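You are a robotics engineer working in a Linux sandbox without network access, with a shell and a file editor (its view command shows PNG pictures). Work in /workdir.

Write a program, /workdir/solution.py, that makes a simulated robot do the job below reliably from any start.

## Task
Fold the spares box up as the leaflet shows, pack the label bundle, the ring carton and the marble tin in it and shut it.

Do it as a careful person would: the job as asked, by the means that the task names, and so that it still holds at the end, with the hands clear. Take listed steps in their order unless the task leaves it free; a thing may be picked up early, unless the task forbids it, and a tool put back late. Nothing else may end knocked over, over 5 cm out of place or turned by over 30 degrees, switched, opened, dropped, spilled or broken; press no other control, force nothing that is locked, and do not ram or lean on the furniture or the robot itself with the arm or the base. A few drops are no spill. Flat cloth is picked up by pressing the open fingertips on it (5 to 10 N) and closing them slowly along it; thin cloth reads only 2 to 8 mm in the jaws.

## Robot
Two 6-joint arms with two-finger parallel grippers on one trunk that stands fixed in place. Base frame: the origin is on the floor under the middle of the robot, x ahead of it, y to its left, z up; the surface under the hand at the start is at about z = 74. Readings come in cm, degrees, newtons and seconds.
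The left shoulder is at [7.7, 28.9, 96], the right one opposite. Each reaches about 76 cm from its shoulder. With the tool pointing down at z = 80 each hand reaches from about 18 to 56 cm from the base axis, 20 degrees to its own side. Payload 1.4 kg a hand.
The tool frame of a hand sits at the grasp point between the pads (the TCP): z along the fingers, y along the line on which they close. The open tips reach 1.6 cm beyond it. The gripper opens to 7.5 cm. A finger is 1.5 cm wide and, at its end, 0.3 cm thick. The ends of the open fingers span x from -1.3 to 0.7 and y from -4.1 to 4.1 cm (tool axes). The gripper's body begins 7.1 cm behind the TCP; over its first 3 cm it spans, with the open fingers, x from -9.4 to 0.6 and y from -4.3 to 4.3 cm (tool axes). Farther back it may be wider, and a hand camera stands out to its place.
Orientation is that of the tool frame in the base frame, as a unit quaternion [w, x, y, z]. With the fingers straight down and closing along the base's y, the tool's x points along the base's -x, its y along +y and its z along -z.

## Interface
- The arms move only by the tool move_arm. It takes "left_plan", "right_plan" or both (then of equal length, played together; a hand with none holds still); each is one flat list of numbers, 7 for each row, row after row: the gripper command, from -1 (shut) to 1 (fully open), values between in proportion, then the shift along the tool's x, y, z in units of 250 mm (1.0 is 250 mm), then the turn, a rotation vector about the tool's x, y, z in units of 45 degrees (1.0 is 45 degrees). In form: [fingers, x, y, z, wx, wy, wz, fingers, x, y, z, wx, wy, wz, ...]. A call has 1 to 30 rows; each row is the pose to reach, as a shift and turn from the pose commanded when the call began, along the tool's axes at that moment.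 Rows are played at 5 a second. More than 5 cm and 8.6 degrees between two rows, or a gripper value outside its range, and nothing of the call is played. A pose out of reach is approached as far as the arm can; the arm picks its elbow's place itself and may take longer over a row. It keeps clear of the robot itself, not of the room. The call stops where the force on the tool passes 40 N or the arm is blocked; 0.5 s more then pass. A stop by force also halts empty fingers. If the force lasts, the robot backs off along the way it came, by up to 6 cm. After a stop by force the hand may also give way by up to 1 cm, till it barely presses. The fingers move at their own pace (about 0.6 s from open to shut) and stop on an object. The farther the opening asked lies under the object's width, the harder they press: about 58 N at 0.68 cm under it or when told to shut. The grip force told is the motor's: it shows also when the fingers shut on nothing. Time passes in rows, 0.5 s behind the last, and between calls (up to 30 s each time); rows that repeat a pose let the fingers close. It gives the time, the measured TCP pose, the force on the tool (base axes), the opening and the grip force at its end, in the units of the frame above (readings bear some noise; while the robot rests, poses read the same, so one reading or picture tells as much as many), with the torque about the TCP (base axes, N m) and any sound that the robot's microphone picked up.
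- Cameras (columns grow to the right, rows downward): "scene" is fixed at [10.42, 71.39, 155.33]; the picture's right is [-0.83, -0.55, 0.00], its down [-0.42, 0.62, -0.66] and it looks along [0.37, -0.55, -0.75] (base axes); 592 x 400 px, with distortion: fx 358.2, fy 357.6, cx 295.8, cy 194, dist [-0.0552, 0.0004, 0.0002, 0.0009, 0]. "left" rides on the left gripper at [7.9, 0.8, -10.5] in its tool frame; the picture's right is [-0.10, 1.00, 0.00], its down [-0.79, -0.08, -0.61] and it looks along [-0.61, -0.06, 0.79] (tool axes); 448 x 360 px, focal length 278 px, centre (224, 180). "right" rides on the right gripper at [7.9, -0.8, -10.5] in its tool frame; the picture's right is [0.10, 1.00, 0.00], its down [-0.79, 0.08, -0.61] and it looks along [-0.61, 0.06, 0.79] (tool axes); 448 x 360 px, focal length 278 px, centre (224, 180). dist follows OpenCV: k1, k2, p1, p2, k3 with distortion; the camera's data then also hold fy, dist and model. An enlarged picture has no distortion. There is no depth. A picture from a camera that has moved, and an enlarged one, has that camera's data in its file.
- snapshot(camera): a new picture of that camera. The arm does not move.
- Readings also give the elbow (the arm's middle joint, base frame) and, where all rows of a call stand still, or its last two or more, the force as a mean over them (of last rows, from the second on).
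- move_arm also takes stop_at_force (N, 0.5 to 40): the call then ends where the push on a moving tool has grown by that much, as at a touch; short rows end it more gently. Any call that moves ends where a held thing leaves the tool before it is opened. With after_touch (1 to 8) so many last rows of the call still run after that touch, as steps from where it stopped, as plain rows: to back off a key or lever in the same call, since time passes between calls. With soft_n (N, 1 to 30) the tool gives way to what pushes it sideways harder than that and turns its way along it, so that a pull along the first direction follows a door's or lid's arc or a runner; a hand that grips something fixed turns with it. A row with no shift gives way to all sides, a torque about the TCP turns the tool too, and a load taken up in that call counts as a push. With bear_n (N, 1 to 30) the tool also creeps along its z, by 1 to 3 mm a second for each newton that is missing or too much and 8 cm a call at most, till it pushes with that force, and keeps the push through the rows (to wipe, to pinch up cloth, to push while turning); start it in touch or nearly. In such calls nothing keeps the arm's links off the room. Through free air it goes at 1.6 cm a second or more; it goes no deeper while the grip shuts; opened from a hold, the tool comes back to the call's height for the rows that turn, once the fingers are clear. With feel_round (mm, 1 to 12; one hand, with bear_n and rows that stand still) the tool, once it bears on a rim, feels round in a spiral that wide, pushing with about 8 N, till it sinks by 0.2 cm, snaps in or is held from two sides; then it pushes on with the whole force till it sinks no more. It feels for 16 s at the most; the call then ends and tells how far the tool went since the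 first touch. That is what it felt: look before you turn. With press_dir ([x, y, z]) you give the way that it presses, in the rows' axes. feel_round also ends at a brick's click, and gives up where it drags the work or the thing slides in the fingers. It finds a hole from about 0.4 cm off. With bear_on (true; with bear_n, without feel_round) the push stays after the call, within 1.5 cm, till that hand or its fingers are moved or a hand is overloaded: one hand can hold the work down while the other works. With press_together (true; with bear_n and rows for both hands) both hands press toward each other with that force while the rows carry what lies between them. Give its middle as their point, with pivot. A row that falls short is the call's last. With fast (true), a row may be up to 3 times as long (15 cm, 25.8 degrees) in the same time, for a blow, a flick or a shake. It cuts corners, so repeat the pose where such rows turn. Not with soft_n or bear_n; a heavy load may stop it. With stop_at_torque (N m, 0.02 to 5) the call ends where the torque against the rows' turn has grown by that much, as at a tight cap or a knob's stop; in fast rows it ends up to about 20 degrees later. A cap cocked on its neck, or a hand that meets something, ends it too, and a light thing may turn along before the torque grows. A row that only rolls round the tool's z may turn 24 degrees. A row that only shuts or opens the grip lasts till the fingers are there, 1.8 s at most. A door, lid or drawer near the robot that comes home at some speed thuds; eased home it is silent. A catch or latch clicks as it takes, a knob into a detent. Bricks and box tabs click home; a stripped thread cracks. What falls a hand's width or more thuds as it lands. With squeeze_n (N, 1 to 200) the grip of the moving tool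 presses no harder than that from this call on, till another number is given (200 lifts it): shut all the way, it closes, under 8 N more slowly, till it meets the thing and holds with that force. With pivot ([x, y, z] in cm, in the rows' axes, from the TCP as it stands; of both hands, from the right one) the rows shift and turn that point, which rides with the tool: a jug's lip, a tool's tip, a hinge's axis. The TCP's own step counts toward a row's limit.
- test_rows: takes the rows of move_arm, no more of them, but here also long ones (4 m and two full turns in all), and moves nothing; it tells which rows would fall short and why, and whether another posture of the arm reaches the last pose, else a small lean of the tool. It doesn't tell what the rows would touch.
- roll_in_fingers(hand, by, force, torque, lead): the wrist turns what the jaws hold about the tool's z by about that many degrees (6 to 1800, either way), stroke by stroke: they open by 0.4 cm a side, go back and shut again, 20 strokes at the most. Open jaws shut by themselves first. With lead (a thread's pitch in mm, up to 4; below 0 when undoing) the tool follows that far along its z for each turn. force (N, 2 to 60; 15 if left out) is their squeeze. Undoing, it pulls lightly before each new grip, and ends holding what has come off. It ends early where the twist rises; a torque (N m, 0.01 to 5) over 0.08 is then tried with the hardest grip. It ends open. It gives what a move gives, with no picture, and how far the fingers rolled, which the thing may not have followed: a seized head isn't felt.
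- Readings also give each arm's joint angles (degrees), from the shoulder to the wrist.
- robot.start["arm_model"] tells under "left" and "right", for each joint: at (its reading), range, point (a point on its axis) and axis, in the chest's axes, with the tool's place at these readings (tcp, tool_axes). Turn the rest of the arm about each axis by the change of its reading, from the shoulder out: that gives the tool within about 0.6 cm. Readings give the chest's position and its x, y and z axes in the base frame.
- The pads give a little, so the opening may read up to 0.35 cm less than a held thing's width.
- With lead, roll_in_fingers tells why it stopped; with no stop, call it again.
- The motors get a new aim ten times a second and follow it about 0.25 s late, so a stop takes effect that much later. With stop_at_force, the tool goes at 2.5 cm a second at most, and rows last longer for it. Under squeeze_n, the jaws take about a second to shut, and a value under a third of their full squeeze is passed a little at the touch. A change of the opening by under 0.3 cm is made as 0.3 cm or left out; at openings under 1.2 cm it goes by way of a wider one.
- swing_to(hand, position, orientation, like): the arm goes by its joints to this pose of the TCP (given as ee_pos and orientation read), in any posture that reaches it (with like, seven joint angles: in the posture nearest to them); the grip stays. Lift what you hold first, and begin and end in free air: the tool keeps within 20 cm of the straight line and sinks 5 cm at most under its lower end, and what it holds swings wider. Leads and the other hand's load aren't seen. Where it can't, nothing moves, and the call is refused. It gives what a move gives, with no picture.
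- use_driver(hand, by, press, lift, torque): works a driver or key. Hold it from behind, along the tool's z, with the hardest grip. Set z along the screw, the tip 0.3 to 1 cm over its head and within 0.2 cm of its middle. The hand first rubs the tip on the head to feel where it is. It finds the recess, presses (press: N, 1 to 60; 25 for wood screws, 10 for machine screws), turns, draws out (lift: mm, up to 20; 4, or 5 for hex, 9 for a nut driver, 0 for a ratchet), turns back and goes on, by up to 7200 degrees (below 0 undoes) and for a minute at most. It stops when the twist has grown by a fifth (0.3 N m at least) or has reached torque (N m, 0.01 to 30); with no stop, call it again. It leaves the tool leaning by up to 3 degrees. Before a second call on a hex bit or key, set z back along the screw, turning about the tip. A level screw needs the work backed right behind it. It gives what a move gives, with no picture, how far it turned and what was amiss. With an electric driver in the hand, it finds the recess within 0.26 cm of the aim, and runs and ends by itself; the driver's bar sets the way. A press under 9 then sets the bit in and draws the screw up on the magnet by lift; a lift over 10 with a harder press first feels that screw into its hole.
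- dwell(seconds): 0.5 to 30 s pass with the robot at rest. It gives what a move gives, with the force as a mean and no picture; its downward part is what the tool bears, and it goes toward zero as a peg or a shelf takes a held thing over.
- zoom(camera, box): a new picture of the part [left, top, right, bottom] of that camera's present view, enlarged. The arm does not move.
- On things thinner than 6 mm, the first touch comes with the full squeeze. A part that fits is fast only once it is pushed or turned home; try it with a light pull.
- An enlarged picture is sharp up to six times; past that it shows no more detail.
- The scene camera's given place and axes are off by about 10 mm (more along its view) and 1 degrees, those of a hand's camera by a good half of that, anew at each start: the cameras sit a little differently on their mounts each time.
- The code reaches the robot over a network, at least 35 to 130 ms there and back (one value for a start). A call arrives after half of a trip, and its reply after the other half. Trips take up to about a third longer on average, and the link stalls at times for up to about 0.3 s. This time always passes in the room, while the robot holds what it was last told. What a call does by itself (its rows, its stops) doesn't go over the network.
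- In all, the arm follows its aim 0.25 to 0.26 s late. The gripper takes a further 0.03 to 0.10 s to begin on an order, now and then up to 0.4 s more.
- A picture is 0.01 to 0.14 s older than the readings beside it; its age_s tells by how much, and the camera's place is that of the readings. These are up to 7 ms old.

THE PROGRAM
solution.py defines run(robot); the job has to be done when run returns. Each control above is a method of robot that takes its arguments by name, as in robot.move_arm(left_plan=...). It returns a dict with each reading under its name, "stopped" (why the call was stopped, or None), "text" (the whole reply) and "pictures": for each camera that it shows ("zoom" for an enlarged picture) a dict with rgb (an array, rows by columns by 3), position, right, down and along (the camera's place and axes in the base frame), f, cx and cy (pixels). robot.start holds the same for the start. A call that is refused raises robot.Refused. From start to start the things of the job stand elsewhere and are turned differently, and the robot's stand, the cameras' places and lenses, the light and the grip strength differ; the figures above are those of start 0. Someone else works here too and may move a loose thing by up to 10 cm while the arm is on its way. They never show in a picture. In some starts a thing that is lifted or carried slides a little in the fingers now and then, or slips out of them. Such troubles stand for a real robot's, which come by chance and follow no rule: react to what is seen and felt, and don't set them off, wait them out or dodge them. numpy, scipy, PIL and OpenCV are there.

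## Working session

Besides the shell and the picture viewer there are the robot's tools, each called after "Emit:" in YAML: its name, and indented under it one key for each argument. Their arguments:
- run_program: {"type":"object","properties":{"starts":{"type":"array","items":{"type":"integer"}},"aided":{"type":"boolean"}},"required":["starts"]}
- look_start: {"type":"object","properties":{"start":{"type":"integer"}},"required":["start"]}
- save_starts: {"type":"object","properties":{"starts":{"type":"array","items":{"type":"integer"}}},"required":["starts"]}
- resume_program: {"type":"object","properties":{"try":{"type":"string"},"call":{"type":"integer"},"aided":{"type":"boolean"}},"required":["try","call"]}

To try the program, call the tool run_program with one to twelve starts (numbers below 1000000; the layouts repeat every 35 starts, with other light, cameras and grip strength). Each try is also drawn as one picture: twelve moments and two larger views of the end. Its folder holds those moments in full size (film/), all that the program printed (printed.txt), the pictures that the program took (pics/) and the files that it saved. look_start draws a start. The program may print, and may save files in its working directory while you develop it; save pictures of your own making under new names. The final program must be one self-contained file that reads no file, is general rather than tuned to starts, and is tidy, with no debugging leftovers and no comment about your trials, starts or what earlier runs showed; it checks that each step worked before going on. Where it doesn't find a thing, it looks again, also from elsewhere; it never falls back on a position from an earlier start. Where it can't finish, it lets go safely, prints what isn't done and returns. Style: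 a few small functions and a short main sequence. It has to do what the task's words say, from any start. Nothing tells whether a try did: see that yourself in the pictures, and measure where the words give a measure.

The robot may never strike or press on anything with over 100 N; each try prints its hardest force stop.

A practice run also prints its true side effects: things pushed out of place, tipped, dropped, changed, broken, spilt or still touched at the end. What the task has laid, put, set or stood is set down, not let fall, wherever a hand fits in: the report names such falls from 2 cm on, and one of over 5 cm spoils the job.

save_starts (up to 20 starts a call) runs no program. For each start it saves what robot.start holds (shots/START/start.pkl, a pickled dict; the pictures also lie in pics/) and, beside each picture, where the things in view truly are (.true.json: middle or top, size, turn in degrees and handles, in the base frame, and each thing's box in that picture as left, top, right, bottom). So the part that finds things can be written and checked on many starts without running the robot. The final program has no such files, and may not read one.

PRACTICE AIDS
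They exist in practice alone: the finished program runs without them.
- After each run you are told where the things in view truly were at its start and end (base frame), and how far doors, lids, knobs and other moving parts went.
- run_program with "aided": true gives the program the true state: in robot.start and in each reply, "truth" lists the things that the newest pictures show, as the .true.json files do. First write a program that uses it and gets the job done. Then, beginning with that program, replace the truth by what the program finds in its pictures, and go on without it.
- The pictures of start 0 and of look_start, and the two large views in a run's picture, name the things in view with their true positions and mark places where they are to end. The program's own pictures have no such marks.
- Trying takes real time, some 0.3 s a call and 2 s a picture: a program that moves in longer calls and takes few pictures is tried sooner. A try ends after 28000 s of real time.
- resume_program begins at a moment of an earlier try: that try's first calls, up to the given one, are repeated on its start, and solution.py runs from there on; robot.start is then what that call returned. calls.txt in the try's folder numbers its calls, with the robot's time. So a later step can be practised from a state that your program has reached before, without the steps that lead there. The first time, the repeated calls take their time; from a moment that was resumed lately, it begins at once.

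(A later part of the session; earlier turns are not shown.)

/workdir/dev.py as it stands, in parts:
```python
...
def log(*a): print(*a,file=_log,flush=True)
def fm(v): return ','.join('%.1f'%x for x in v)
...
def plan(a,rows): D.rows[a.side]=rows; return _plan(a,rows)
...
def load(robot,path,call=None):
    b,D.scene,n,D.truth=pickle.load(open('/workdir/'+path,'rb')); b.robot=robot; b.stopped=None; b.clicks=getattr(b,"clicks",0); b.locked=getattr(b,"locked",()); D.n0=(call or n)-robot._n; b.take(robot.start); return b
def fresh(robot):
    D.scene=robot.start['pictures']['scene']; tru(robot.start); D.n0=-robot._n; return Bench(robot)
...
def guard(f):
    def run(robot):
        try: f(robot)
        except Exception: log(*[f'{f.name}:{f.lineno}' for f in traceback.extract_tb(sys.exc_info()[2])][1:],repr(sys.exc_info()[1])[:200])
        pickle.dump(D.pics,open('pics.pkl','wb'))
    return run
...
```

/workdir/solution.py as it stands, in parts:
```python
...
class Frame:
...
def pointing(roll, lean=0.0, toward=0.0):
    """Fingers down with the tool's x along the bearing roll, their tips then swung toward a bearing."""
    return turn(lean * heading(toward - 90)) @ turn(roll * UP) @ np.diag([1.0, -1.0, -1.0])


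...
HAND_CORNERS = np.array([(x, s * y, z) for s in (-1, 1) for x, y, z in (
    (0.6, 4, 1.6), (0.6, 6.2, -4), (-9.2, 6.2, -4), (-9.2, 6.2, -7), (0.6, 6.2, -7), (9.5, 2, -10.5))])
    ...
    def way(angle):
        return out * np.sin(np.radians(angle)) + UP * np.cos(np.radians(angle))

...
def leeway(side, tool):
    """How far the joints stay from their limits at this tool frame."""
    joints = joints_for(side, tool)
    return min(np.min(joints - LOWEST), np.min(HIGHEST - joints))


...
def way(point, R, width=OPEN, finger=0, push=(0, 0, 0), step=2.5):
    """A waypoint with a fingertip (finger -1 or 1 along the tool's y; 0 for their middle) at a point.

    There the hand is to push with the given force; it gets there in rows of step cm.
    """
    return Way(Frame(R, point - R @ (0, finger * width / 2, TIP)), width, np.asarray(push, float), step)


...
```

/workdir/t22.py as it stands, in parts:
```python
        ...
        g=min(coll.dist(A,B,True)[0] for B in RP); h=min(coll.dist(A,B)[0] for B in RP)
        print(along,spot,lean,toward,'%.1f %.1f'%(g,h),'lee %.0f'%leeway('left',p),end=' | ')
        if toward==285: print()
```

View /workdir/runs/130_start23/film.png

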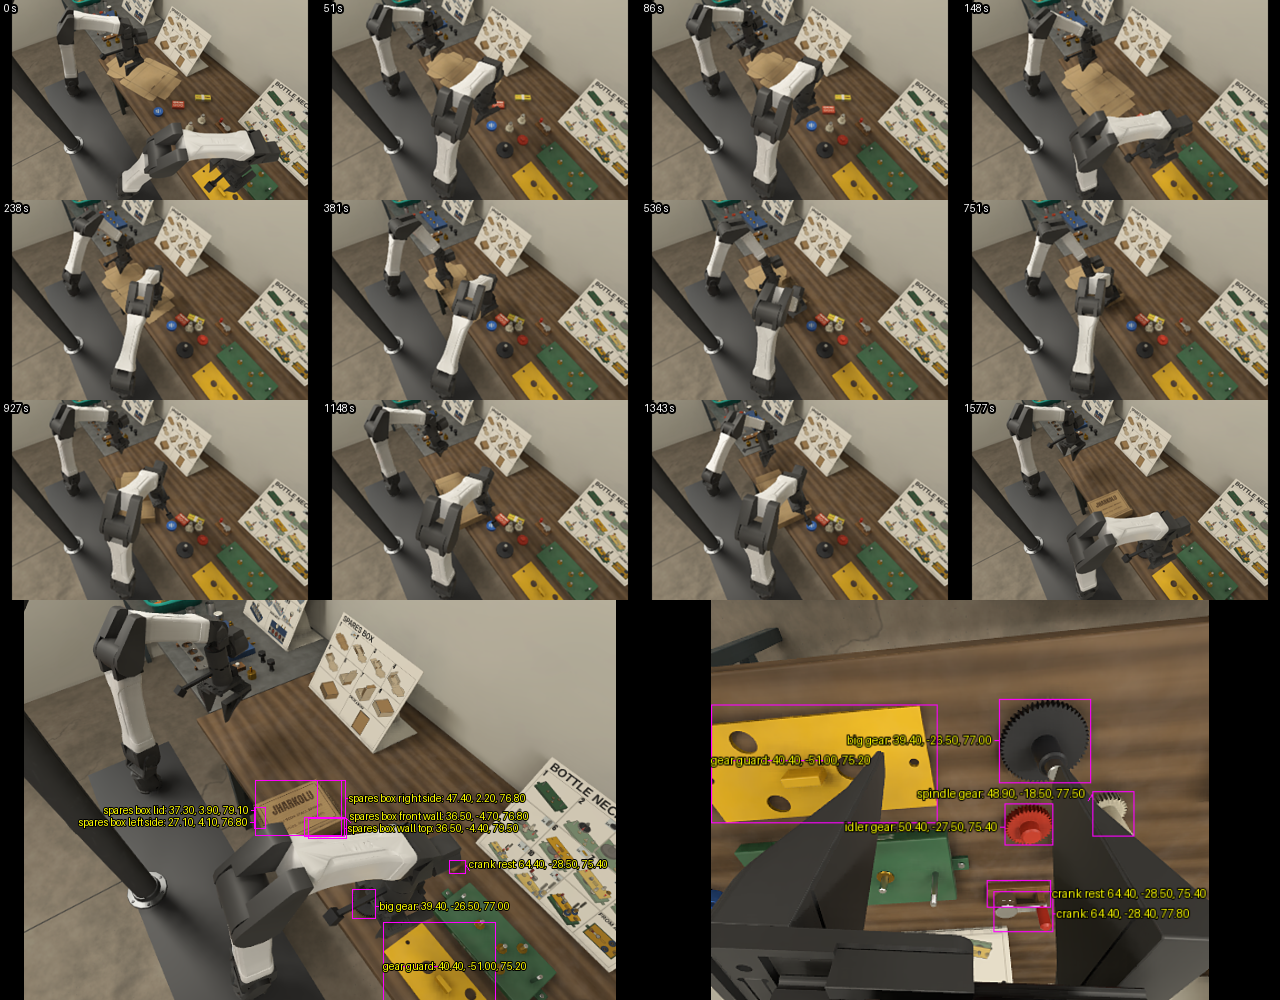

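```bash
cd /workdir; ls runs/130_start23/pics | head -80 | tr '\n' ' '; echo; ls runs/130_start23/film; cat runs/130_start23/pics/$(ls runs/130_start23/pics | grep json | sed -n 10p); cat mont.py; cat dev.py | head -120
```

```text
000_left.json 000_left.png 000_right.json 000_right.png 000_scene.json 000_scene.png 002_left.json 002_left.png 006_right.json 006_right.png 009_right.json 009_right.png 011_right.json 011_right.png 013_right.json 013_right.png 016_right.json 016_right.png 018_right.json 018_right.png 020_right.json 020_right.png 023_right.json 023_right.png 027_right.json 027_right.png 029_right.json 029_right.png 031_right.json 031_right.png 039_right.json 039_right.png 041_right.json 041_right.png 043_right.json 043_right.png 046_right.json 046_right.png 053_right.json 053_right.png 055_right.json 055_right.png 062_right.json 062_right.png 065_right.json 065_right.png 067_right.json 067_right.png 070_right.json 070_right.png 072_right.json 072_right.png 080_right.json 080_right.png 082_right.json 082_right.png 086_left.json 086_left.png 093_left.json 093_left.png 101_left.json 101_left.png 108_left.json 108_left.png 116_left.json 116_left.png 118_left.json 118_left.png 120_left.json 120_left.png 122_left.json 122_left.png 125_left.json 125_left.png 127_left.json 127_left.png 129_left.json 129_left.png 132_left.json 132_left.png 
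00_0s.png
01_51s.png
02_86s.png
03_148s.png
04_238s.png
05_381s.png
06_536s.png
07_751s.png
08_927s.png
09_1148s.png
10_1343s.png
11_1577s.png
{"position": [25.33, -4.35, 90.9], "right": [-0.8115, 0.4016, -0.4245], "down": [-0.0359, 0.6908, 0.7222], "along": [0.5832, 0.6013, -0.5462], "f": 278.4, "cx": 224.0, "cy": 180.0, "age_s": 0.089}import sys, cv2, numpy as np, glob, os
# usage: mont.py cols height files...
cols=int(sys.argv[1]); H=int(sys.argv[2]); fs=sys.argv[3:]
ims=[]
for f in fs:
    i=cv2.imread(f); i=cv2.resize(i,(int(i.shape[1]*H/i.shape[0]),H),interpolation=cv2.INTER_AREA if i.shape[0]>H else cv2.INTER_CUBIC)
    cv2.putText(i,os.path.basename(f)[:-4],(3,14),0,0.5,(0,255,0),1); ims.append(i)
W=max(i.shape[1] for i in ims)
ims=[np.pad(i,((0,0),(0,W-i.shape[1]),(0,0))) for i in ims]
while len(ims)%cols: ims.append(np.zeros_like(ims[0]))
cv2.imwrite('/workdir/my/a.png',np.vstack([np.hstack(ims[k:k+cols]) for k in range(0,len(ims),cols)]))
import sys,pickle,numpy as np,cv2,traceback,time
import core; from core import *
np.set_printoptions(precision=2,suppress=True,linewidth=200)
_log=open('log.txt','w')
def log(*a): print(*a,file=_log,flush=True)
def fm(v): return ','.join('%.1f'%x for x in v)
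class D: truth={}; verbose=True; last=None; n0=0
def short(n): return ''.join(w[0] for w in n.split())+('d' if n=='lid' else '')
def tru(r):
    T={t['name'].replace('spares box ',''):t for t in r.get('truth',[])}
    if T: D.now=T; D.truth.update(T)
def angs():
    x=D.now.get('spares box'); s=f"[{fm(x['centre'][:2])} {x['yaw']:g}{' T%g'%x['tilt'] if x['tilt'] else ''}] " if x else ''
    ch=[]
    for n,t in D.now.items():
        if 'now' in t and abs(t['now']-D.shown.get(n,0))>0.9: ch.append(short(n)+'=%.0f'%t['now']); D.shown[n]=t['now']
    if s==D.shown.get(0): s=''
    elif s: D.shown[0]=s
    return s+' '.join(ch)
D.shown={}; D.now={}
_take=Bench.take; _mb=Bench.move_both; _pic=Bench.picture; _wait=Bench.wait
def ideal(a):
    j=joints_for(a.side,a.goal.tool); return j-bent(j,a.flaws)
def take(b,r):
    tru(r); D.last=r; _take(b,r)
    for l in r['text'].split('\n'):
        if any(w in l.lower() for w in ('click','thud','sound','crack','heard')): log('SOUND',l[:150])
    if MOCK:
        for a in (b.left,b.right): a.joints=ideal(a)
    return r
def caller():
    f=sys._getframe(2)
    while f.f_code.co_name in ('move','work'): f=f.f_back
    return f.f_code.co_name[:9]
def mb(b,routes,**k):
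    try: told=_mb(b,routes,**k)
    except Stuck as e: log('STUCK',str(e)[:200],[l[-110:] for l in D.last['text'].split('\n') if 'short' in l]); why(b,routes); raise
    if D.verbose and b.box is not None and caller() not in ('survey','park'):
        log(D.n0+b.robot._n,caller(),*[f"{a.side[0]} {fm(b.box.inv(a.tip()))} e{fm(b.box.R.T@(a.tip()-a.goal.tool(0,0,TIP)))} F{','.join('%.0f'%v for v in b.box.R.T@a.force)} w{a.width:.1f}" for a in routes],angs())
    return told
D.rows={}; _plan=Arm.plan
def plan(a,rows): D.rows[a.side]=rows; return _plan(a,rows)
Arm.plan=plan
def why(b,routes):
    import re,coll; m=re.search(r'\(row (\d+): the arm would meet',D.last['text'])
    if not m: return
    P={a.side:(D.rows[a.side][int(m.group(1))-1] if a in routes else D.rows[a.side][-1])[0] for a in (b.left,b.right)}
    log('model gap',coll.dist(*[coll.parts(h,P[h].t,P[h].R,7.5) for h in P]),*[h[0]+' '+fm(P[h].t)+' j'+fm(joints_for(h,P[h])) for h in P])
def pic(b,c):
    r=b.robot.snapshot(camera=c); tru(r); p=r['pictures'][c]
    D.pics.append(dict(cam=c,pic=p,camera=getattr(b,c).camera if c!='scene' else None,box=b.box,angles=dict(b.angles),truth=dict(D.now),n=D.n0+b.robot._n,hands={a.side:(a.tool,a.width) for a in (b.left,b.right)}))
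    x=angs()
    if x and D.verbose: log('  pic',x)
    return p
def wait(b,s):
    r=_wait(b,s)
    if D.verbose: log('wait',angs())
    return r
D.pics=[]
Bench.take=take; Bench.move_both=mb; Bench.picture=pic; Bench.wait=wait
def see(b,tag='',c=(0,0,3),r=20):
    p=D.scene; Y=stated_camera(p).inv(b.box(*c)); u,v=pixels(p,Y); w=p['f']*r/Y[2]
    x=b.robot.zoom(camera='scene',box=[int(max(0,u-w)),int(max(0,v-w*.67)),int(min(592,u+w)),int(min(400,v+w*.67))]); tru(x)
    if not MOCK: D.pics.append(dict(cam='zoom',pic=x['pictures']['zoom'],box=b.box,angles=dict(b.angles),truth=dict(D.truth),n=D.n0+b.robot._n,hands={a.side:(a.tool,a.width) for a in (b.left,b.right)}))
    log('see',tag,angs())
def state(tag=''): log(tag,{short(n):round(t['now']) for n,t in D.truth.items() if abs(t.get('now',0))>.9})
def save(b,tag):
    r=b.robot; b.robot=None; n=D.n0+r._n; pickle.dump((b,D.scene,n,D.truth),open(f'ck_{tag}.pkl','wb')); b.robot=r; log('CK',tag,n)
def load(robot,path,call=None):
    b,D.scene,n,D.truth=pickle.load(open('/workdir/'+path,'rb')); b.robot=robot; b.stopped=None; b.clicks=getattr(b,"clicks",0); b.locked=getattr(b,"locked",()); D.n0=(call or n)-robot._n; b.take(robot.start); return b
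def fresh(robot):
    D.scene=robot.start['pictures']['scene']; tru(robot.start); D.n0=-robot._n; return Bench(robot)
def truebox(b):
    t=D.truth['spares box']; return on_table(*t['centre'][:2],t['yaw'])
def guard(f):
    def run(robot):
        try: f(robot)
        except Exception: log(*[f'{f.name}:{f.lineno}' for f in traceback.extract_tb(sys.exc_info()[2])][1:],repr(sys.exc_info()[1])[:200])
        pickle.dump(D.pics,open('pics.pkl','wb'))
    return run
def mockup(b):
    import os
    b.box=on_table(float(os.environ.get('XC',37.5)),float(os.environ.get('YC',15)),0); park(b,b.left,b.right)
    if not os.environ.get('FF'): core.STIFFNESS[:]=1e9
MOCK=sys.argv[0].endswith('mock.py')

NAMES={'front wall':'front','wall top':'top','inner wall':'inner','back wall':'back','lid':'lid'}
def tname(n):
    w=n.split(); sg=-1 if 'left' in w else 1
    if 'side' in w: return ('side',sg)
    if 'ear' in w: return ('ear',sg,-1 if 'front' in w else 1)
    if 'wing' in w: return ('wing',sg)
    if 'flap' in w: return 'flap'
    return NAMES.get(n)
def tangles(T=None): return {tname(n):t['now'] for n,t in (T or D.truth).items() if 'now' in t and tname(n)}
def cheat(b,tag=''):
    if MOCK: return
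    see(b,tag)
    if not hasattr(b,'off'): b.off=b.box@truebox(b).inv; log('off',fm(b.box.t-truebox(b).t),b.box.yaw-truebox(b).yaw)
    b.box=b.off@truebox(b); b.angles=tangles()

def measure_cheat(b,pics):
    if MOCK: return
    for p in D.pics[-len(pics):]: p['survey']=True
    v=D.verbose; D.verbose=False; x=b.robot.zoom(camera='scene',box=[0,0,592,400]) if False else None
    if not hasattr(b,'off'): b.off=b.box@truebox(b).inv; log('off',fm(b.box.t-truebox(b).t),b.box.yaw-truebox(b).yaw)
    b.box=b.off@truebox(b); b.angles=tangles(); D.now=dict(D.truth); D.verbose=v
    for p,q in zip(D.pics[-len(pics):],pics): p['true']=(b.box,dict(b.angles)); p['pic']=q
    D.shown=dict(D.seen); log(D.n0+b.robot._n,'survey',angs()); D.seen=dict(D.shown)
D.seen={}

def auto(robot,pattern):
    import glob
    def gap(p):
        b=pickle.load(open(p,'rb'))[0]
        return sum(np.abs(a.joints-joints_for(a.side,pose_in(robot.start,a.side))).sum() for a in (b.left,b.right))
    ps=sorted(glob.glob('/workdir/runs/'+pattern)); p=min(ps,key=gap); log('loaded',p[14:],'%.2f'%gap(p))
    b=load(robot,p[9:]); D.now=dict(D.truth); angs(); D.seen=dict(D.shown); return b

_ft=core.find_thing
```

```bash
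cd /workdir; P=runs/130_start23/pics; python3 mont.py 4 270 $P/0{23,27,29,31,39,41,43,46,53,55,62,65,67,70,72,80}_right.png; ls $P | grep png | sed -n '38,200p' | sed 's/.png//' | tr '\n' ' '
```

```text
127_left 129_left 132_left 134_left 137_right 140_right 142_right 144_right 146_right 148_right 151_right 153_right 156_left 157_right 164_left 165_right 187_left 188_right 195_left 196_right 219_left 220_right 231_left 232_right 244_left 245_right 255_left 256_right 266_left 267_right 288_left 289_right 305_left 306_right 321_left 322_right 338_left 339_right 362_left 363_right 371_left 372_right 378_left 379_right 407_left 408_right 423_left 424_right 430_left 431_right 437_left 438_right 445_left 446_right 463_left 464_right 470_left 471_right 477_left 478_right 484_left 485_right 498_left 499_right 505_left 506_right 512_left 513_right 519_left 520_right 532_left 533_right 539_left 540_right 547_left 548_right 554_left 555_right 570_left 571_right 578_left 579_right 600_left 601_right 615_left 616_right 618_right 621_right 623_right 625_right 637_left 638_right 640_right 642_right 645_right 647_right 658_left 659_right 661_right 663_right 666_right 668_right 679_left 680_right 682_right 706_left 707_right 
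```

View /workdir/my/a.png

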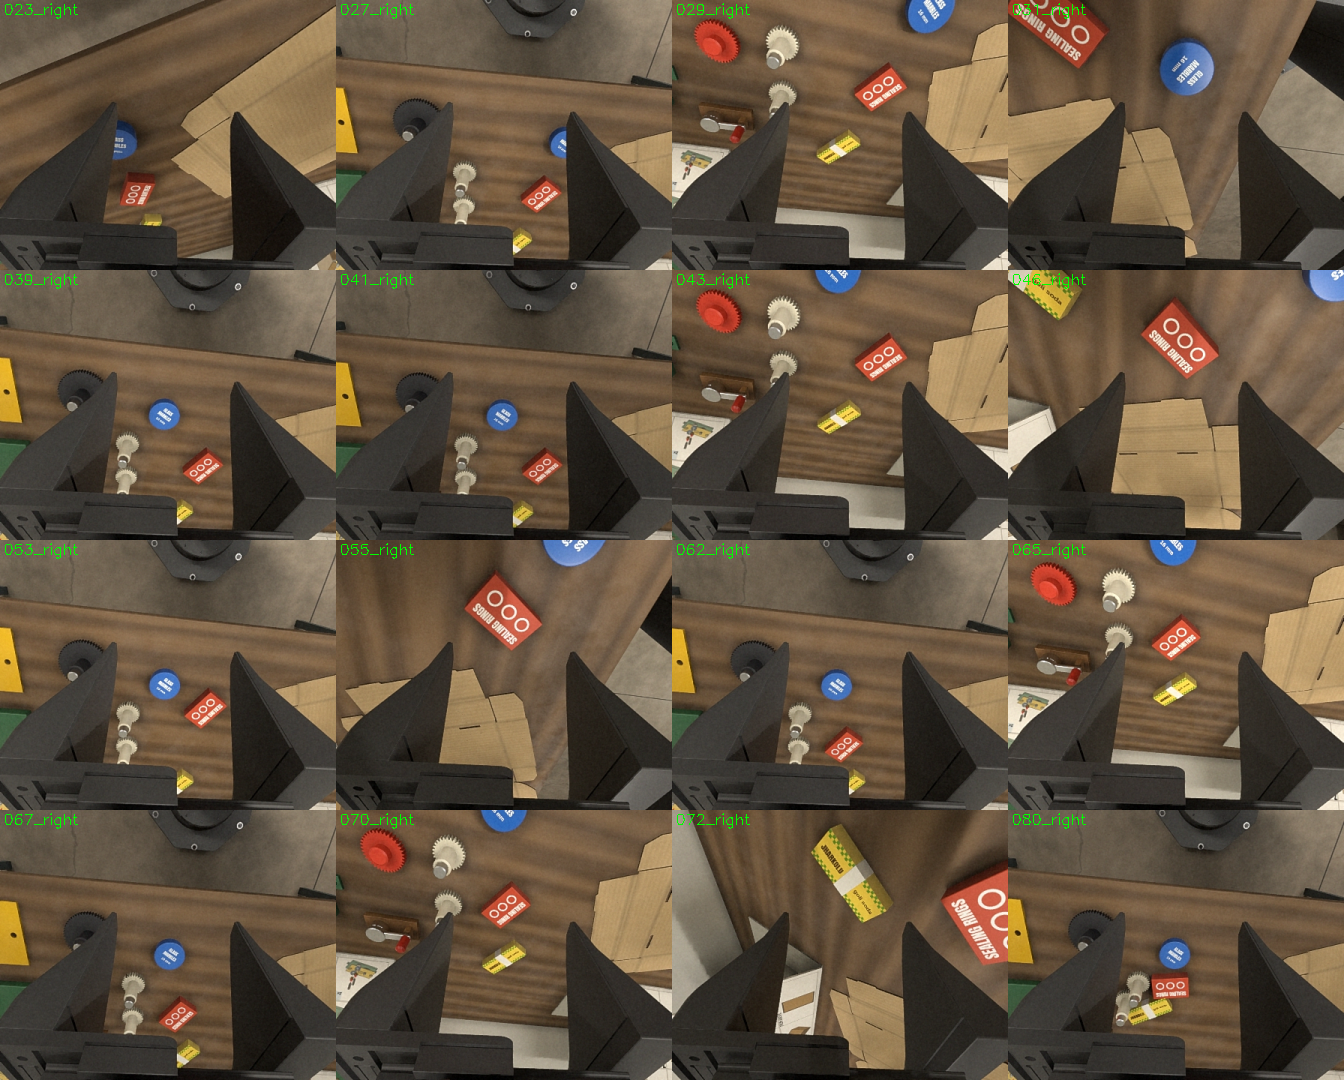

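```bash
cd /workdir; P=runs/130_start24/pics; Q=runs/130_start27/pics; ls $P | grep png | sed 's/.png//' | tr '\n' ' ' | cut -c1-260; echo;  ls $P | grep png | sed 's/.png//' | tail -n 22 | tr '\n' ' '; echo; ls $Q | grep png | sed 's/.png//' | tail -n 22| tr '\n' ' '; python3 mont.py 4 270 $(ls $P/*right.png | tail -n 8) $(ls $Q/*right.png | tail -n 8)
```

```text
000_left 000_right 000_scene 002_left 006_right 009_right 011_right 013_right 016_right 018_right 021_right 023_right 027_right 030_right 034_right 036_right 043_right 045_right 048_left 056_left 064_left 072_left 074_left 077_left 079_left 082_left 084_left 0

467_right 469_right 472_right 474_right 478_left 479_right 481_right 484_right 486_right 489_left 490_right 492_right 495_right 497_right 500_left 501_right 503_right 506_right 508_right 512_left 513_right 515_right 
453_right 455_right 458_right 460_right 470_left 471_right 473_right 476_right 478_right 487_left 488_right 490_right 493_right 495_right 505_left 506_right 508_right 511_right 513_right 522_left 523_right 525_right 
```

View /workdir/my/a.png

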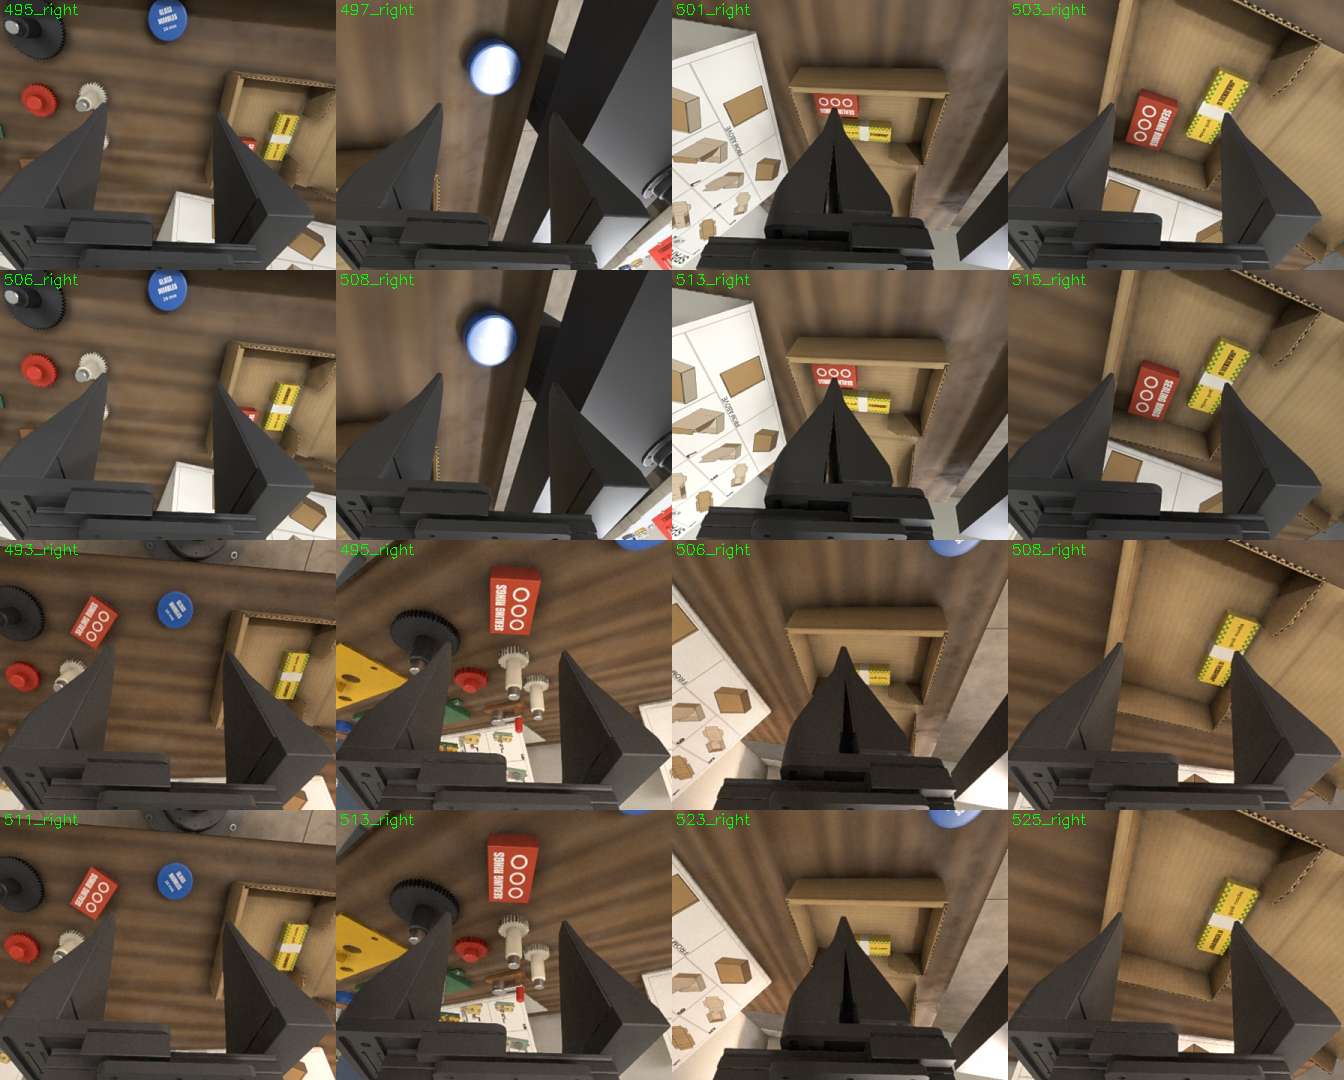

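```bash
cd /workdir; cat full.py; cat res.sh; sed -n 120,160p dev.py; cat > e7.py <<'EOF'
import sys; sys.path.insert(0,'/workdir')
from dev import *
import re
def main(robot):
    b=fresh(robot); a=b.right
    for y in (-24,-12):
      for roll,lean in ((120,20),(147,20),(180,20),(210,20),(240,20),(180,0),(147,0),(180,35),(275,20)):
        R=pointing(roll,lean,roll+180)
        xs=np.arange(36,21.6,-0.5)
        poses=[way(np.array([x,y,74.]),R).tool for x in xs]
        c=a.command; plan=a.plan([(p,7.5) for p in poses]); a.command=c
        t=robot.test_rows(right_plan=plan)['text']
        m=re.search(r'[Rr]ows? (\d+)',t)
        k=int(m.group(1))-1 if m else None
        if k is None: log(y,roll,lean,'ok',t[:80]); continue
        p=poses[k]; old=p(HAND_CORNERS); top=p(np.array([(10.2,2,-13.4),(10.2,-2,-13.4)]))
        log(y,roll,lean,'x',xs[k],'old',fm(old[old[:,0].argmin()]),'top',fm(top[top[:,0].argmin()]),'lee %.0f'%leeway('right',p),t[:130].replace('\n',' '))
run=guard(main)
EOF
cp e7.py solution.py
```

```text
import sys; sys.path.insert(0,'/workdir')
from dev import *
@guard
def run(robot):
    b=fresh(robot); steps(b); park(b,b.left,b.right); state()
# res.sh PATTERN FIRST [LAST]
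cat > /workdir/solution.py <<X
import sys; sys.path.insert(0,'/workdir')
from dev import *
@guard
def run(robot):
    b=auto(robot,'$1'); steps(b,'$2','${3:-shut_box}'); park(b,b.left,b.right); state()
X
_ft=core.find_thing
def ft(p,t,tol):
    f=_ft(p,t,tol); x=D.now.get(t.name)
    log('  find',t.name[:5],fm([*f.t[:2],f.yaw]) if f else None,'true',fm([*x['centre'],x['yaw'],x['tilt']]) if x else None); return f
core.find_thing=ft
_fp=core.free_place
def fp(*a):
    f=_fp(*a); log('  target',fm(f.t[:2])); return f
core.free_place=fp

_measure=core.measure_box
def nm(k): return k if isinstance(k,str) else k[0][0]+''.join('-+'[v>0] for v in k[1:])
def measure_log(b,pics,expected):
    if MOCK: return
    prior=(b.box,dict(b.angles)); f=_measure(b,pics,expected)
    for p,q in zip(D.pics[-len(pics):],pics): p['pic']=q; p['fit']=(b.box,dict(b.angles)); p['expected']=expected; p['locked']=b.locked
    if 'spares box' not in D.truth:
        log(D.n0+b.robot._n,'survey m%.0f'%f.merit,fm([*b.box.t[:2],b.box.yaw]),*['%s=%.0f'%(nm(k),v) for k,v in b.angles.items() if k in expected or abs(v-prior[1].get(k,0))>6]); return f
    if not hasattr(b,'off'): b.off=b.box@truebox(b).inv; log('off',fm(b.box.t-truebox(b).t),b.box.yaw-truebox(b).yaw)
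    tb=b.off@truebox(b); ta=tangles(); t=D.truth['spares box']
    for p in D.pics[-len(pics):]: p['true']=(tb,ta)
    e=np.r_[tb.inv(b.box.t)[:2],b.box.yaw-tb.yaw]
    log(D.n0+b.robot._n,'survey m%.0f'%f.merit,fm([*b.box.t[:2],b.box.yaw]),*(['ERR',fm(e)] if max(abs(e)/(.6,.6,1.8))>1 else []),*(['T%g'%t['tilt']] if t['tilt'] else []),
        *['%s=%.0f(%+.0f)'%(nm(k),v,b.angles.get(k,0)-v) for k,v in ta.items() if (k in expected and not(k[0]=='ear' and v<0)) or abs(b.angles.get(k,0)-v)>8 or abs(v-D.prev.get(k,0))>15]); D.prev=ta
    return f
D.prev={}
core.measure_box=measure_log
_tried=core.tried
def tried_log(b,step,*a):
    ok=_tried(b,step,*a)
    if not ok: log('NOTE broken off')
    return ok
core.tried=tried_log
def steps(b,first='set_up',last='shut_box'):
    names=[f.__name__ for f in STEPS.values()]
    for n in names[names.index(first):names.index(last)+1]:
        D.verbose=n!='set_up'; getattr(core,n)(b); save(b,n)
```

Emit:
run_program:
  starts: [27]
  aided: true

```text
start 27: the program ran to its end; ended at 2 s after 18 calls; force stops 0; side effects: none; picture: runs/131_start27/film.png
truly, at the start (base frame, cm): spares box middle [46.4, 11.6, 74.1], turned 2.0 degrees; label bundle middle [50.9, -21.1, 74.9], turned -152.0 degrees; spares box inside top [46.4, 11.8, 74.3], turned 2.0 degrees; ring carton middle [29.4, -26.4, 75.0], turned 146.0 degrees; marble tin middle [27.1, -7.8, 75.0], turned 40.0 degrees; spares box left side middle [33.6, 11.2, 74.1], turned to 0.0 degrees (shut 90.0, open 0.0); spares box left front ear middle [34.0, 0.7, 74.1], turned to -0.0 degrees (shut 90.0, open 0.0); spares box left back ear middle [33.3, 21.7, 74.1], turned to 0.0 degrees (shut 90.0, open 0.0); spares box front wall middle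 [46.8, 1.1, 74.1], turned to -0.0 degrees (shut 90.0, open 0.0); spares box back wall middle [46.1, 22.2, 74.1], turned to -0.0 degrees (shut 90.0, open 0.0); spindle gear middle [38.9, -28.5, 77.5], turned -90.0 degrees; spares box wall top middle [46.9, -1.9, 74.1], turned to -0.0 degrees (shut 90.0, open 0.0); spares box left lid wing middle [34.0, 32.2, 74.1], turned to 0.0 degrees (shut 90.0, open 0.0); spares box inner wall middle [47.0, -4.9, 74.1], turned to -0.0 degrees (shut 90.0, open 0.0); spindle gear middle [47.4, -28.5, 77.5], turned -90.0 degrees; big gear middle [29.4, -36.5, 77.0], turned -90.0 degrees
truly, at the end (base frame, cm): spares box middle [46.4, 11.6, 74.1], turned 2.0 degrees; label bundle middle [50.9, -21.1, 74.9], turned -152.0 degrees; spares box inside top [46.4, 11.8, 74.3], turned 2.0 degrees; ring carton middle [29.4, -26.4, 75.0], turned 146.0 degrees; marble tin middle [27.1, -7.8, 75.0], turned 40.0 degrees; spares box left side middle [33.6, 11.2, 74.1], turned to 0.0 degrees (shut 90.0, open 0.0); spares box left front ear middle [34.0, 0.7, 74.1], turned to -0.0 degrees (shut 90.0, open 0.0); spares box left back ear middle [33.3, 21.7, 74.1], turned to 0.0 degrees (shut 90.0, open 0.0); spares box front wall middle [46.8, 1.1, 74.1], turned to -0.0 degrees (shut 90.0, open 0.0); spares box back wall middle [46.1, 22.2, 74.1], turned to -0.0 degrees (shut 90.0, open 0.0); spindle gear middle [38.9, -28.5, 77.5], turned -90.0 degrees; spares box wall top middle [46.9, -1.9, 74.1], turned to -0.0 degrees (shut 90.0, open 0.0); spares box left lid wing middle [34.0, 32.2, 74.1], turned to 0.0 degrees (shut 90.0, open 0.0); spares box inner wall middle [47.0, -4.9, 74.1], turned to -0.0 degrees (shut 90.0, open 0.0); spindle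 gear middle [47.4, -28.5, 77.5], turned -90.0 degrees; big gear middle [29.4, -36.5, 77.0], turned -90.0 degrees
truly, parts that move: spares box left side turns from 90 (shut) to 0 (open) degrees: 0 at the start, 0 to 0 on the way, 0 at the end; spares box left front ear turns from 90 (shut) to 0 (open) degrees: -0 at the start, -0 to -0 on the way, -0 at the end; spares box left back ear turns from 90 (shut) to 0 (open) degrees: 0 at the start, 0 to 0 on the way, 0 at the end; spares box front wall turns from 90 (shut) to 0 (open) degrees: -0 at the start, -0 to -0 on the way, -0 at the end; spares box back wall turns from 90 (shut) to 0 (open) degrees: -0 at the start, -0 to -0 on the way, -0 at the end; spares box wall top turns from 90 (shut) to 0 (open) degrees: -0 at the start, -0 to -0 on the way, -0 at the end; spares box left lid wing turns from 90 (shut) to 0 (open) degrees: 0 at the start, 0 to 0 on the way, 0 at the end; spares box inner wall turns from 90 (shut) to 0 (open) degrees: -0 at the start, -0 to -0 on the way, -0 at the end
```

```bash
cd /workdir; cat runs/131_start27/log.txt
```

```text
-24 120 20 x 25.0 old 16.7,-13.7,82.1 top 15.9,-12.3,84.6 lee 21 right hand would fall short: row 23, 24, 25, 26, 27, 28, 29 (row 23: the arm would meet the robot's body; short by 0.3 cm and 0.0 
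-24 147 20 x 29.0 old 17.0,-18.6,82.1 top 15.6,-17.7,84.6 lee 25 right hand would fall short: row 15, 16, 17, 18, 19, 20, 21, 22, 23, 24, 25, 26, 27, 28, 29 (row 15: the arm would meet the robot'
-24 180 20 x 30.5 old 17.4,-26.0,82.1 top 15.8,-22.0,84.6 lee 25 right hand would fall short: row 12, 13, 14, 15, 16, 17, 18, 19, 20, 21, 22, 23, 24, 25, 26, 27, 28, 29 (row 12: the arm would mee
-24 210 20 x 28.5 old 16.2,-28.8,82.1 top 14.8,-29.6,84.6 lee 20 right hand would fall short: row 16, 17, 18, 19, 20, 21, 22, 23, 24, 25, 26, 27, 28, 29 (row 16: the arm would meet the robot's bo
-24 240 20 x 23.0 old 14.7,-34.3,82.1 top 13.9,-35.7,84.6 lee 11 right hand would fall short: row 27, 28, 29 (row 27: the arm would meet the robot's body; short by 0.6 cm and 0.0 degrees; no clea
-24 180 0 ok every row is in reach
-24 147 0 ok every row is in reach
-24 180 35 x 32.0 old 17.3,-26.0,78.5 top 15.0,-22.0,80.4 lee 13 right hand would fall short: row 9, 10, 11, 12, 13, 14, 15, 16, 17, 18, 19, 20, 21, 22, 23, 24, 25, 26, 27, 28, 29 (row 9: the arm
-24 275 20 x 22.5 old 15.7,-17.8,82.4 top 21.8,-38.8,84.6 lee 16 right hand would fall short: row 28, 29 (row 28: the arm would meet the robot's body; short by 0.7 cm and 0.0 degrees; no clear po
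-12 120 20 x 25.0 old 16.7,-1.7,82.1 top 15.9,-0.3,84.6 lee 9 right hand would fall short: row 23, 24, 25, 26, 27, 28, 29 (row 23: the arm would meet the robot's body; short by 0.3 cm and 0.0 
-12 147 20 x 29.0 old 17.0,-6.6,82.1 top 15.6,-5.7,84.6 lee 42 right hand would fall short: row 15, 16, 17, 18, 19, 20, 21, 22, 23, 24, 25, 26, 27, 28, 29 (row 15: the arm would meet the robot'
-12 180 20 x 30.5 old 17.4,-14.0,82.1 top 15.8,-10.0,84.6 lee 39 right hand would fall short: row 12, 13, 14, 15, 16, 17, 18, 19, 20, 21, 22, 23, 24, 25, 26, 27, 28, 29 (row 12: the arm would mee
-12 210 20 x 28.5 old 16.2,-16.8,82.1 top 14.8,-17.6,84.6 lee 33 right hand would fall short: row 16, 17, 18, 19, 20, 21, 22, 23, 24, 25, 26, 27, 28, 29 (row 16: the arm would meet the robot's bo
-12 240 20 x 23.0 old 14.7,-22.3,82.1 top 13.9,-23.7,84.6 lee 24 right hand would fall short: row 27, 28, 29 (row 27: the arm would meet the robot's body; short by 0.6 cm and 0.0 degrees; no clea
-12 180 0 ok every row is in reach
-12 147 0 ok every row is in reach
-12 180 35 x 32.0 old 17.3,-14.0,78.5 top 15.0,-10.0,80.4 lee 29 right hand would fall short: row 9, 10, 11, 12, 13, 14, 15, 16, 17, 18, 19, 20, 21, 22, 23, 24, 25, 26, 27, 28, 29 (row 9: the arm
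-12 275 20 x 22.5 old 15.7,-5.8,82.4 top 21.8,-26.8,84.6 lee 26 right hand would fall short: row 28, 29 (row 28: the arm would meet the robot's body; short by 0.7 cm and 0.0 degrees; no clear po
```

```bash
cd /workdir; P=runs/130_start23/pics; python3 mont.py 4 270 $P/{082,137,621,623,625,642,645,647,663,666,668,707}_right.png; ls shots | tr '\n' ' '; cat t53.py; sed -n 1,80p parts/2_vis.py
```

```text
0 1 10 11 12 13 14 15 16 17 18 19 2 3 4 5 6 7 8 9 import pickle,numpy as np,sys
from core import *
b=pickle.load(open('runs/128_start8/ck_fold_lid.pkl','rb'))[0]; a=b.right; t=THINGS[1]
for y in (-8,-14,-20,-26):
  for least in (2,12,15.2):
    print(y,'%4.1f'%least,''.join(str(sum(grip_for(a,t,on_table(x,y,w),least) is not None for w in range(0,180,20))) for x in range(22,66,1)))
# ---------------------------------------------------------------- the box's shape

CARD = 0.27
Panel = namedtuple("Panel", "parent hinge axis corners")


def both(corners):
    """Complete the corners of a panel that is symmetric about the box's middle line."""
    return corners + [(-x, y) for x, y in reversed(corners)]


def box_panels():
    """The blank's panels in flat box coordinates, each after its parent; -1 is the near side."""
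    panels = {
        "floor": Panel(None, (0, 0), (1, 0), both([(10.15, -7.9), (10.15, 7.9)])),
        "front": Panel("floor", (0, -7.9), (-1, 0), both([(10.2, -13.23), (10.2, -7.9)])),
        "top": Panel("front", (0, -13.23), (-1, 0), both([(9.95, -13.92), (9.95, -13.23)])),
        "inner": Panel("top", (0, -13.92), (-1, 0), both(
            [(3.9, -19.1), (4.1, -19.4), (7.1, -19.4), (7.3, -19.1), (9.7, -19.1), (9.93, -13.92)])),
        "back": Panel("floor", (0, 7.9), (1, 0), both([(10.1, 7.9), (10.1, 13.19)])),
        "lid": Panel("back", (0, 13.19), (1, 0), both([(9.7, 13.19), (9.7, 27.92)])),
        "flap": Panel("lid", (0, 27.92), (1, 0), both([(9.3, 27.92), (8.3, 32.35)])),
    }
    ear = [(10.4, 7.57), (15.3, 7.57), (15.3, 11.5), (14.3, 13.45), (10.4, 13.45)]
    wing = [(9.7, 13.7), (11.3, 14.6), (12.8, 16.3), (14.15, 18.6), (14.15, 25.4), (9.7, 27.2)]
    for s in (-1, 1):
        side = [(10.15, -7.57), (15.45, -7.57), (15.45, 7.57), (10.15, 7.57)]
        panels["side", s] = Panel("floor", (s * 10.15, 0), (0, -s), [(s * x, y) for x, y in side][::s])
        panels["wing", s] = Panel("lid", (s * 9.7, 0), (0, -s), [(s * x, y) for x, y in wing][::s])
        for e in (-1, 1):
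            panels["ear", s, e] = Panel(("side", s), (0, e * 7.57), (e, 0), [(s * x, e * y) for x, y in ear][::s * e])
    return panels


PANELS = box_panels()


def folded(angles):
    """For each panel, the frame that takes its flat coordinates to where these hinge angles put it."""
    frames = {None: Frame()}
    turns = turn([angles.get(name, 0) * np.array([*panel.axis, 0.0]) for name, panel in PANELS.items()])
    for (name, panel), R in zip(PANELS.items(), turns):
        pivot = np.array([*panel.hinge, CARD / 2])
        frames[name] = frames[panel.parent] @ Frame(R, pivot - R @ pivot)
    return np.array([frames[name].R for name in PANELS]), np.array([frames[name].t for name in PANELS])


def bounds(corners):
    """The eight lines (outward normal, offset) that bound a panel, taken as convex."""
    hull = cv2.convexHull(np.float32(corners))[:, 0]
    sides = np.roll(hull, -1, axis=0) - hull
    outward = np.c_[sides[:, 1], -sides[:, 0]] / np.linalg.norm(sides, axis=1)[:, None]
    return np.resize(np.c_[outward, (hull * outward).sum(1)], (8, 3)).T


BOUNDS = np.array([bounds(panel.corners) for panel in PANELS.values()])


def within(points, margin=0.0):
    """For each panel, which flat points lie in it when it is grown by a margin."""
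    return (points[..., :2] @ BOUNDS[:, :2] - BOUNDS[:, 2:]).max(-1) < margin


def panel_edges(step=0.5):
    """Points along the cut edges and creases: their panel, the panel beyond (-1 for none), flat place and outward normal."""
    found = []
    for number, panel in enumerate(PANELS.values()):
        corners = np.array(panel.corners)
        for a, b in zip(corners, np.roll(corners, -1, axis=0)):
            length = np.linalg.norm(b - a)
            count, normal = round(length / step), np.array([b[1] - a[1], a[0] - b[0]]) / length
            found += [(number, *(a + (b - a) * (k + 0.5) / count), CARD / 2, *normal, 0) for k in range(count if length > 0.5 else 0)]
    owners, points, normals = np.array(found)[:, 0].astype(int), np.array(found)[:, 1:4], np.array(found)[:, 4:]
    beyond = within(points + 0.05 * normals) & (np.arange(len(PANELS))[:, None] != owners)
    beyond = np.where(beyond.any(0), beyond.argmax(0), -1)
    return [part[beyond < owners] for part in (owners, beyond, points, normals)]


EDGE_PANEL, EDGE_BEYOND, EDGE_POINT, EDGE_NORMAL = panel_edges()
```

View /workdir/my/a.png

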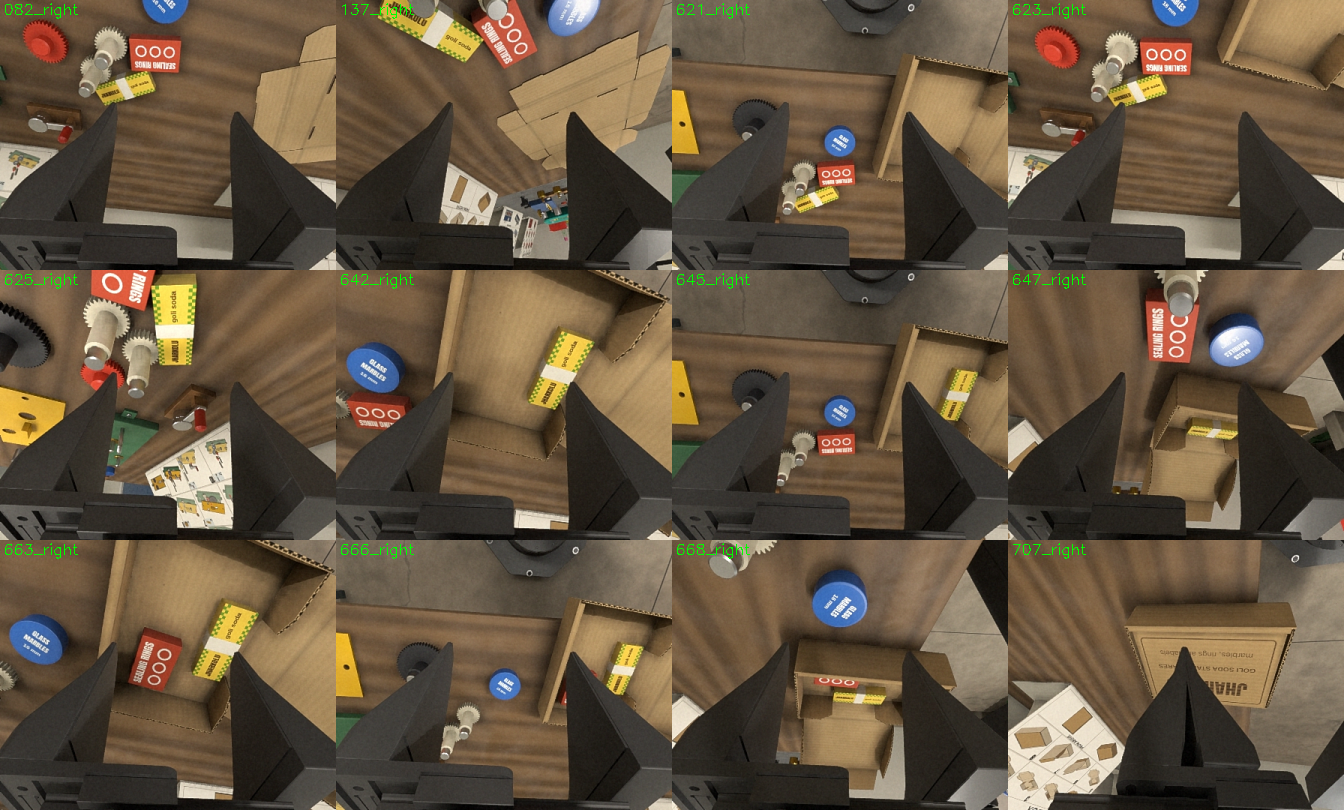

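Emit:
save_starts:
  starts: [20,21,22,23,24,25,26,27,28,29]

```text
shots/20: start.pkl, pics/000_scene.true.json, pics/000_right.true.json, pics/000_left.true.json
shots/21: start.pkl, pics/000_scene.true.json, pics/000_right.true.json, pics/000_left.true.json
shots/22: start.pkl, pics/000_scene.true.json, pics/000_right.true.json, pics/000_left.true.json
shots/23: start.pkl, pics/000_scene.true.json, pics/000_right.true.json, pics/000_left.true.json
shots/24: start.pkl, pics/000_scene.true.json, pics/000_right.true.json, pics/000_left.true.json
shots/25: start.pkl, pics/000_scene.true.json, pics/000_right.true.json, pics/000_left.true.json
shots/26: start.pkl, pics/000_scene.true.json, pics/000_right.true.json, pics/000_left.true.json
shots/27: start.pkl, pics/000_scene.true.json, pics/000_right.true.json, pics/000_left.true.json
shots/28: start.pkl, pics/000_scene.true.json, pics/000_right.true.json, pics/000_left.true.json
shots/29: start.pkl, pics/000_scene.true.json, pics/000_right.true.json, pics/000_left.true.json
```

```bash
cd /workdir; python3 - <<'EOF'
import json,glob,pickle
L={}
for s in range(30):
    T={}
    for f in glob.glob(f'shots/{s}/pics/*.true.json'):
        d=json.load(open(f)); d=d if isinstance(d,list) else d.get('things',d)
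        for t in d:
            if 'centre' in t: T[(t['name'],round(t['centre'][0]),round(t['centre'][1]))]=t
    L[s]=list(T.values())
    g=lambda n:[t for t in L[s] if t['name']==n]
    f=lambda t:'(%.0f,%.0f,%.0f)'%(*t['centre'][:2],t.get('yaw',0))
    near=sorted([t for t in L[s] if 'spares' not in t['name'] and t['name'] not in('label bundle','ring carton','marble tin') and -40<t['centre'][1]<30],key=lambda t:-t['centre'][1])
    print(s,*[f(g(n)[0]) if g(n) else '-' for n in('spares box','label bundle','ring carton','marble tin')],'|',*['%s(%.0f,%.0f)'%(t['name'][:3],*t['centre'][:2]) for t in near[:5]])
pickle.dump(L,open('tmp/layouts.pkl','wb'))
print({t['name']:t.get('size') for t in L[23] if 'spares' not in t['name']})
EOF
```

```text
0 (42,13,29) (62,-26,152) (44,-22,95) (30,-28,-134) | spi(44,-34) spi(52,-34)
1 (32,5,32) (40,-20,73) (62,-10,106) (32,-22,92) | spi(34,-34) spi(42,-34)
2 (47,8,19) (72,-14,-3) (50,-20,115) (38,-17,-80) | spi(49,-28) big(39,-36)
3 (29,19,-3) (49,-14,178) (44,-6,-85) (25,-12,-108) | spi(34,-24) spi(42,-24)
4 (45,16,9) (56,-8,-160) (46,-17,-21) (37,-21,-89) | big(39,-36)
5 (41,19,-17) (54,-4,-26) (49,-16,-152) (36,-12,-176) | spi(44,-24) big(34,-32)
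6 (40,6,14) (55,-17,-139) (44,-24,-12) (31,-28,-100) | spi(44,-38) spi(52,-38)
7 (36,14,-27) (48,-21,87) (39,-21,90) (21,-24,-169) | spi(34,-34) spi(42,-34)
8 (40,22,-17) (49,-8,107) (60,-9,91) (33,-7,46) | big(34,-32) idl(45,-32)
9 (47,9,-41) (61,-11,-100) (42,-16,142) (53,-16,-2) | spi(49,-28) big(39,-36)
10 (34,15,-10) (49,-8,27) (54,4,-112) (22,-13,153) | spi(34,-18)
11 (49,22,-6) (56,-15,42) (34,-13,-9) (46,-3,-171) | big(34,-32) idl(45,-32)
12 (37,9,-16) (50,-15,-49) (26,-30,70) (33,-20,25) | spi(39,-34) spi(47,-34)
13 (39,4,2) (54,-30,-55) (41,-26,0) (29,-21,-78) | spi(39,-38)
14 (44,13,-3) (60,-15,75) (45,-15,28) (40,-25,-162) | big(39,-36)
15 (40,5,16) (63,-20,-1) (44,-22,45) (28,-21,-86) |
16 (43,19,27) (64,-14,160) (46,-9,175) (30,-13,-66) | big(34,-32) idl(45,-32)
17 (38,15,-9) (38,-12,-142) (28,-28,-120) (28,-11,-42) |
18 (41,17,-11) (52,-9,108) (63,-6,-70) (32,-15,-10) | spi(44,-24)
19 (45,16,-4) (55,-19,-164) (63,-9,-128) (43,-15,-51) | spi(44,-28) spi(52,-28) big(34,-36) idl(45,-38)
20 (46,6,5) (52,-21,-108) (38,-18,-29) (24,-1,-141) | spi(39,-34) spi(47,-34)
21 (30,19,26) (28,-17,-177) (43,-12,-87) (27,-10,178) | spi(34,-24) spi(42,-24) big(24,-32)
22 (41,22,-6) (43,-9,55) (55,-17,99) (30,-8,100) | big(29,-32) idl(40,-32)
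23 (51,26,21) (69,-7,143) (53,-3,-37) (41,-0,57) | big(39,-26) idl(50,-28)
24 (38,16,-23) (47,-15,62) (36,-11,110) (22,-12,111) | spi(34,-24) spi(42,-24) big(24,-32)
25 (42,18,-13) (60,-1,-107) (41,-11,-90) - | big(29,-32) idl(40,-32)
26 (45,8,5) (53,-18,-177) (31,-22,-177) (40,-18,-21) | spi(44,-34) spi(52,-34)
27 (46,12,2) (51,-21,-152) (29,-26,146) (27,-8,40) | spi(39,-28) spi(47,-28) big(29,-36)
28 (37,15,-12) (25,-13,105) (46,-18,-55) (36,-13,21) |
29 (50,13,32) (61,-25,137) (39,-11,84) (48,-20,169) | spi(49,-34) spi(57,-34)
{'label bundle': [9.2, 3.7, 1.8], 'ring carton': [7.0, 4.6, 2.1], 'marble tin': [5.5, 5.5, 2.1], 'gear guard': [25.6, 12.0, 2.5], 'big gear': [8.3, 8.3, 6.1], 'idler gear': [5.3, 5.3, 2.8]}
```

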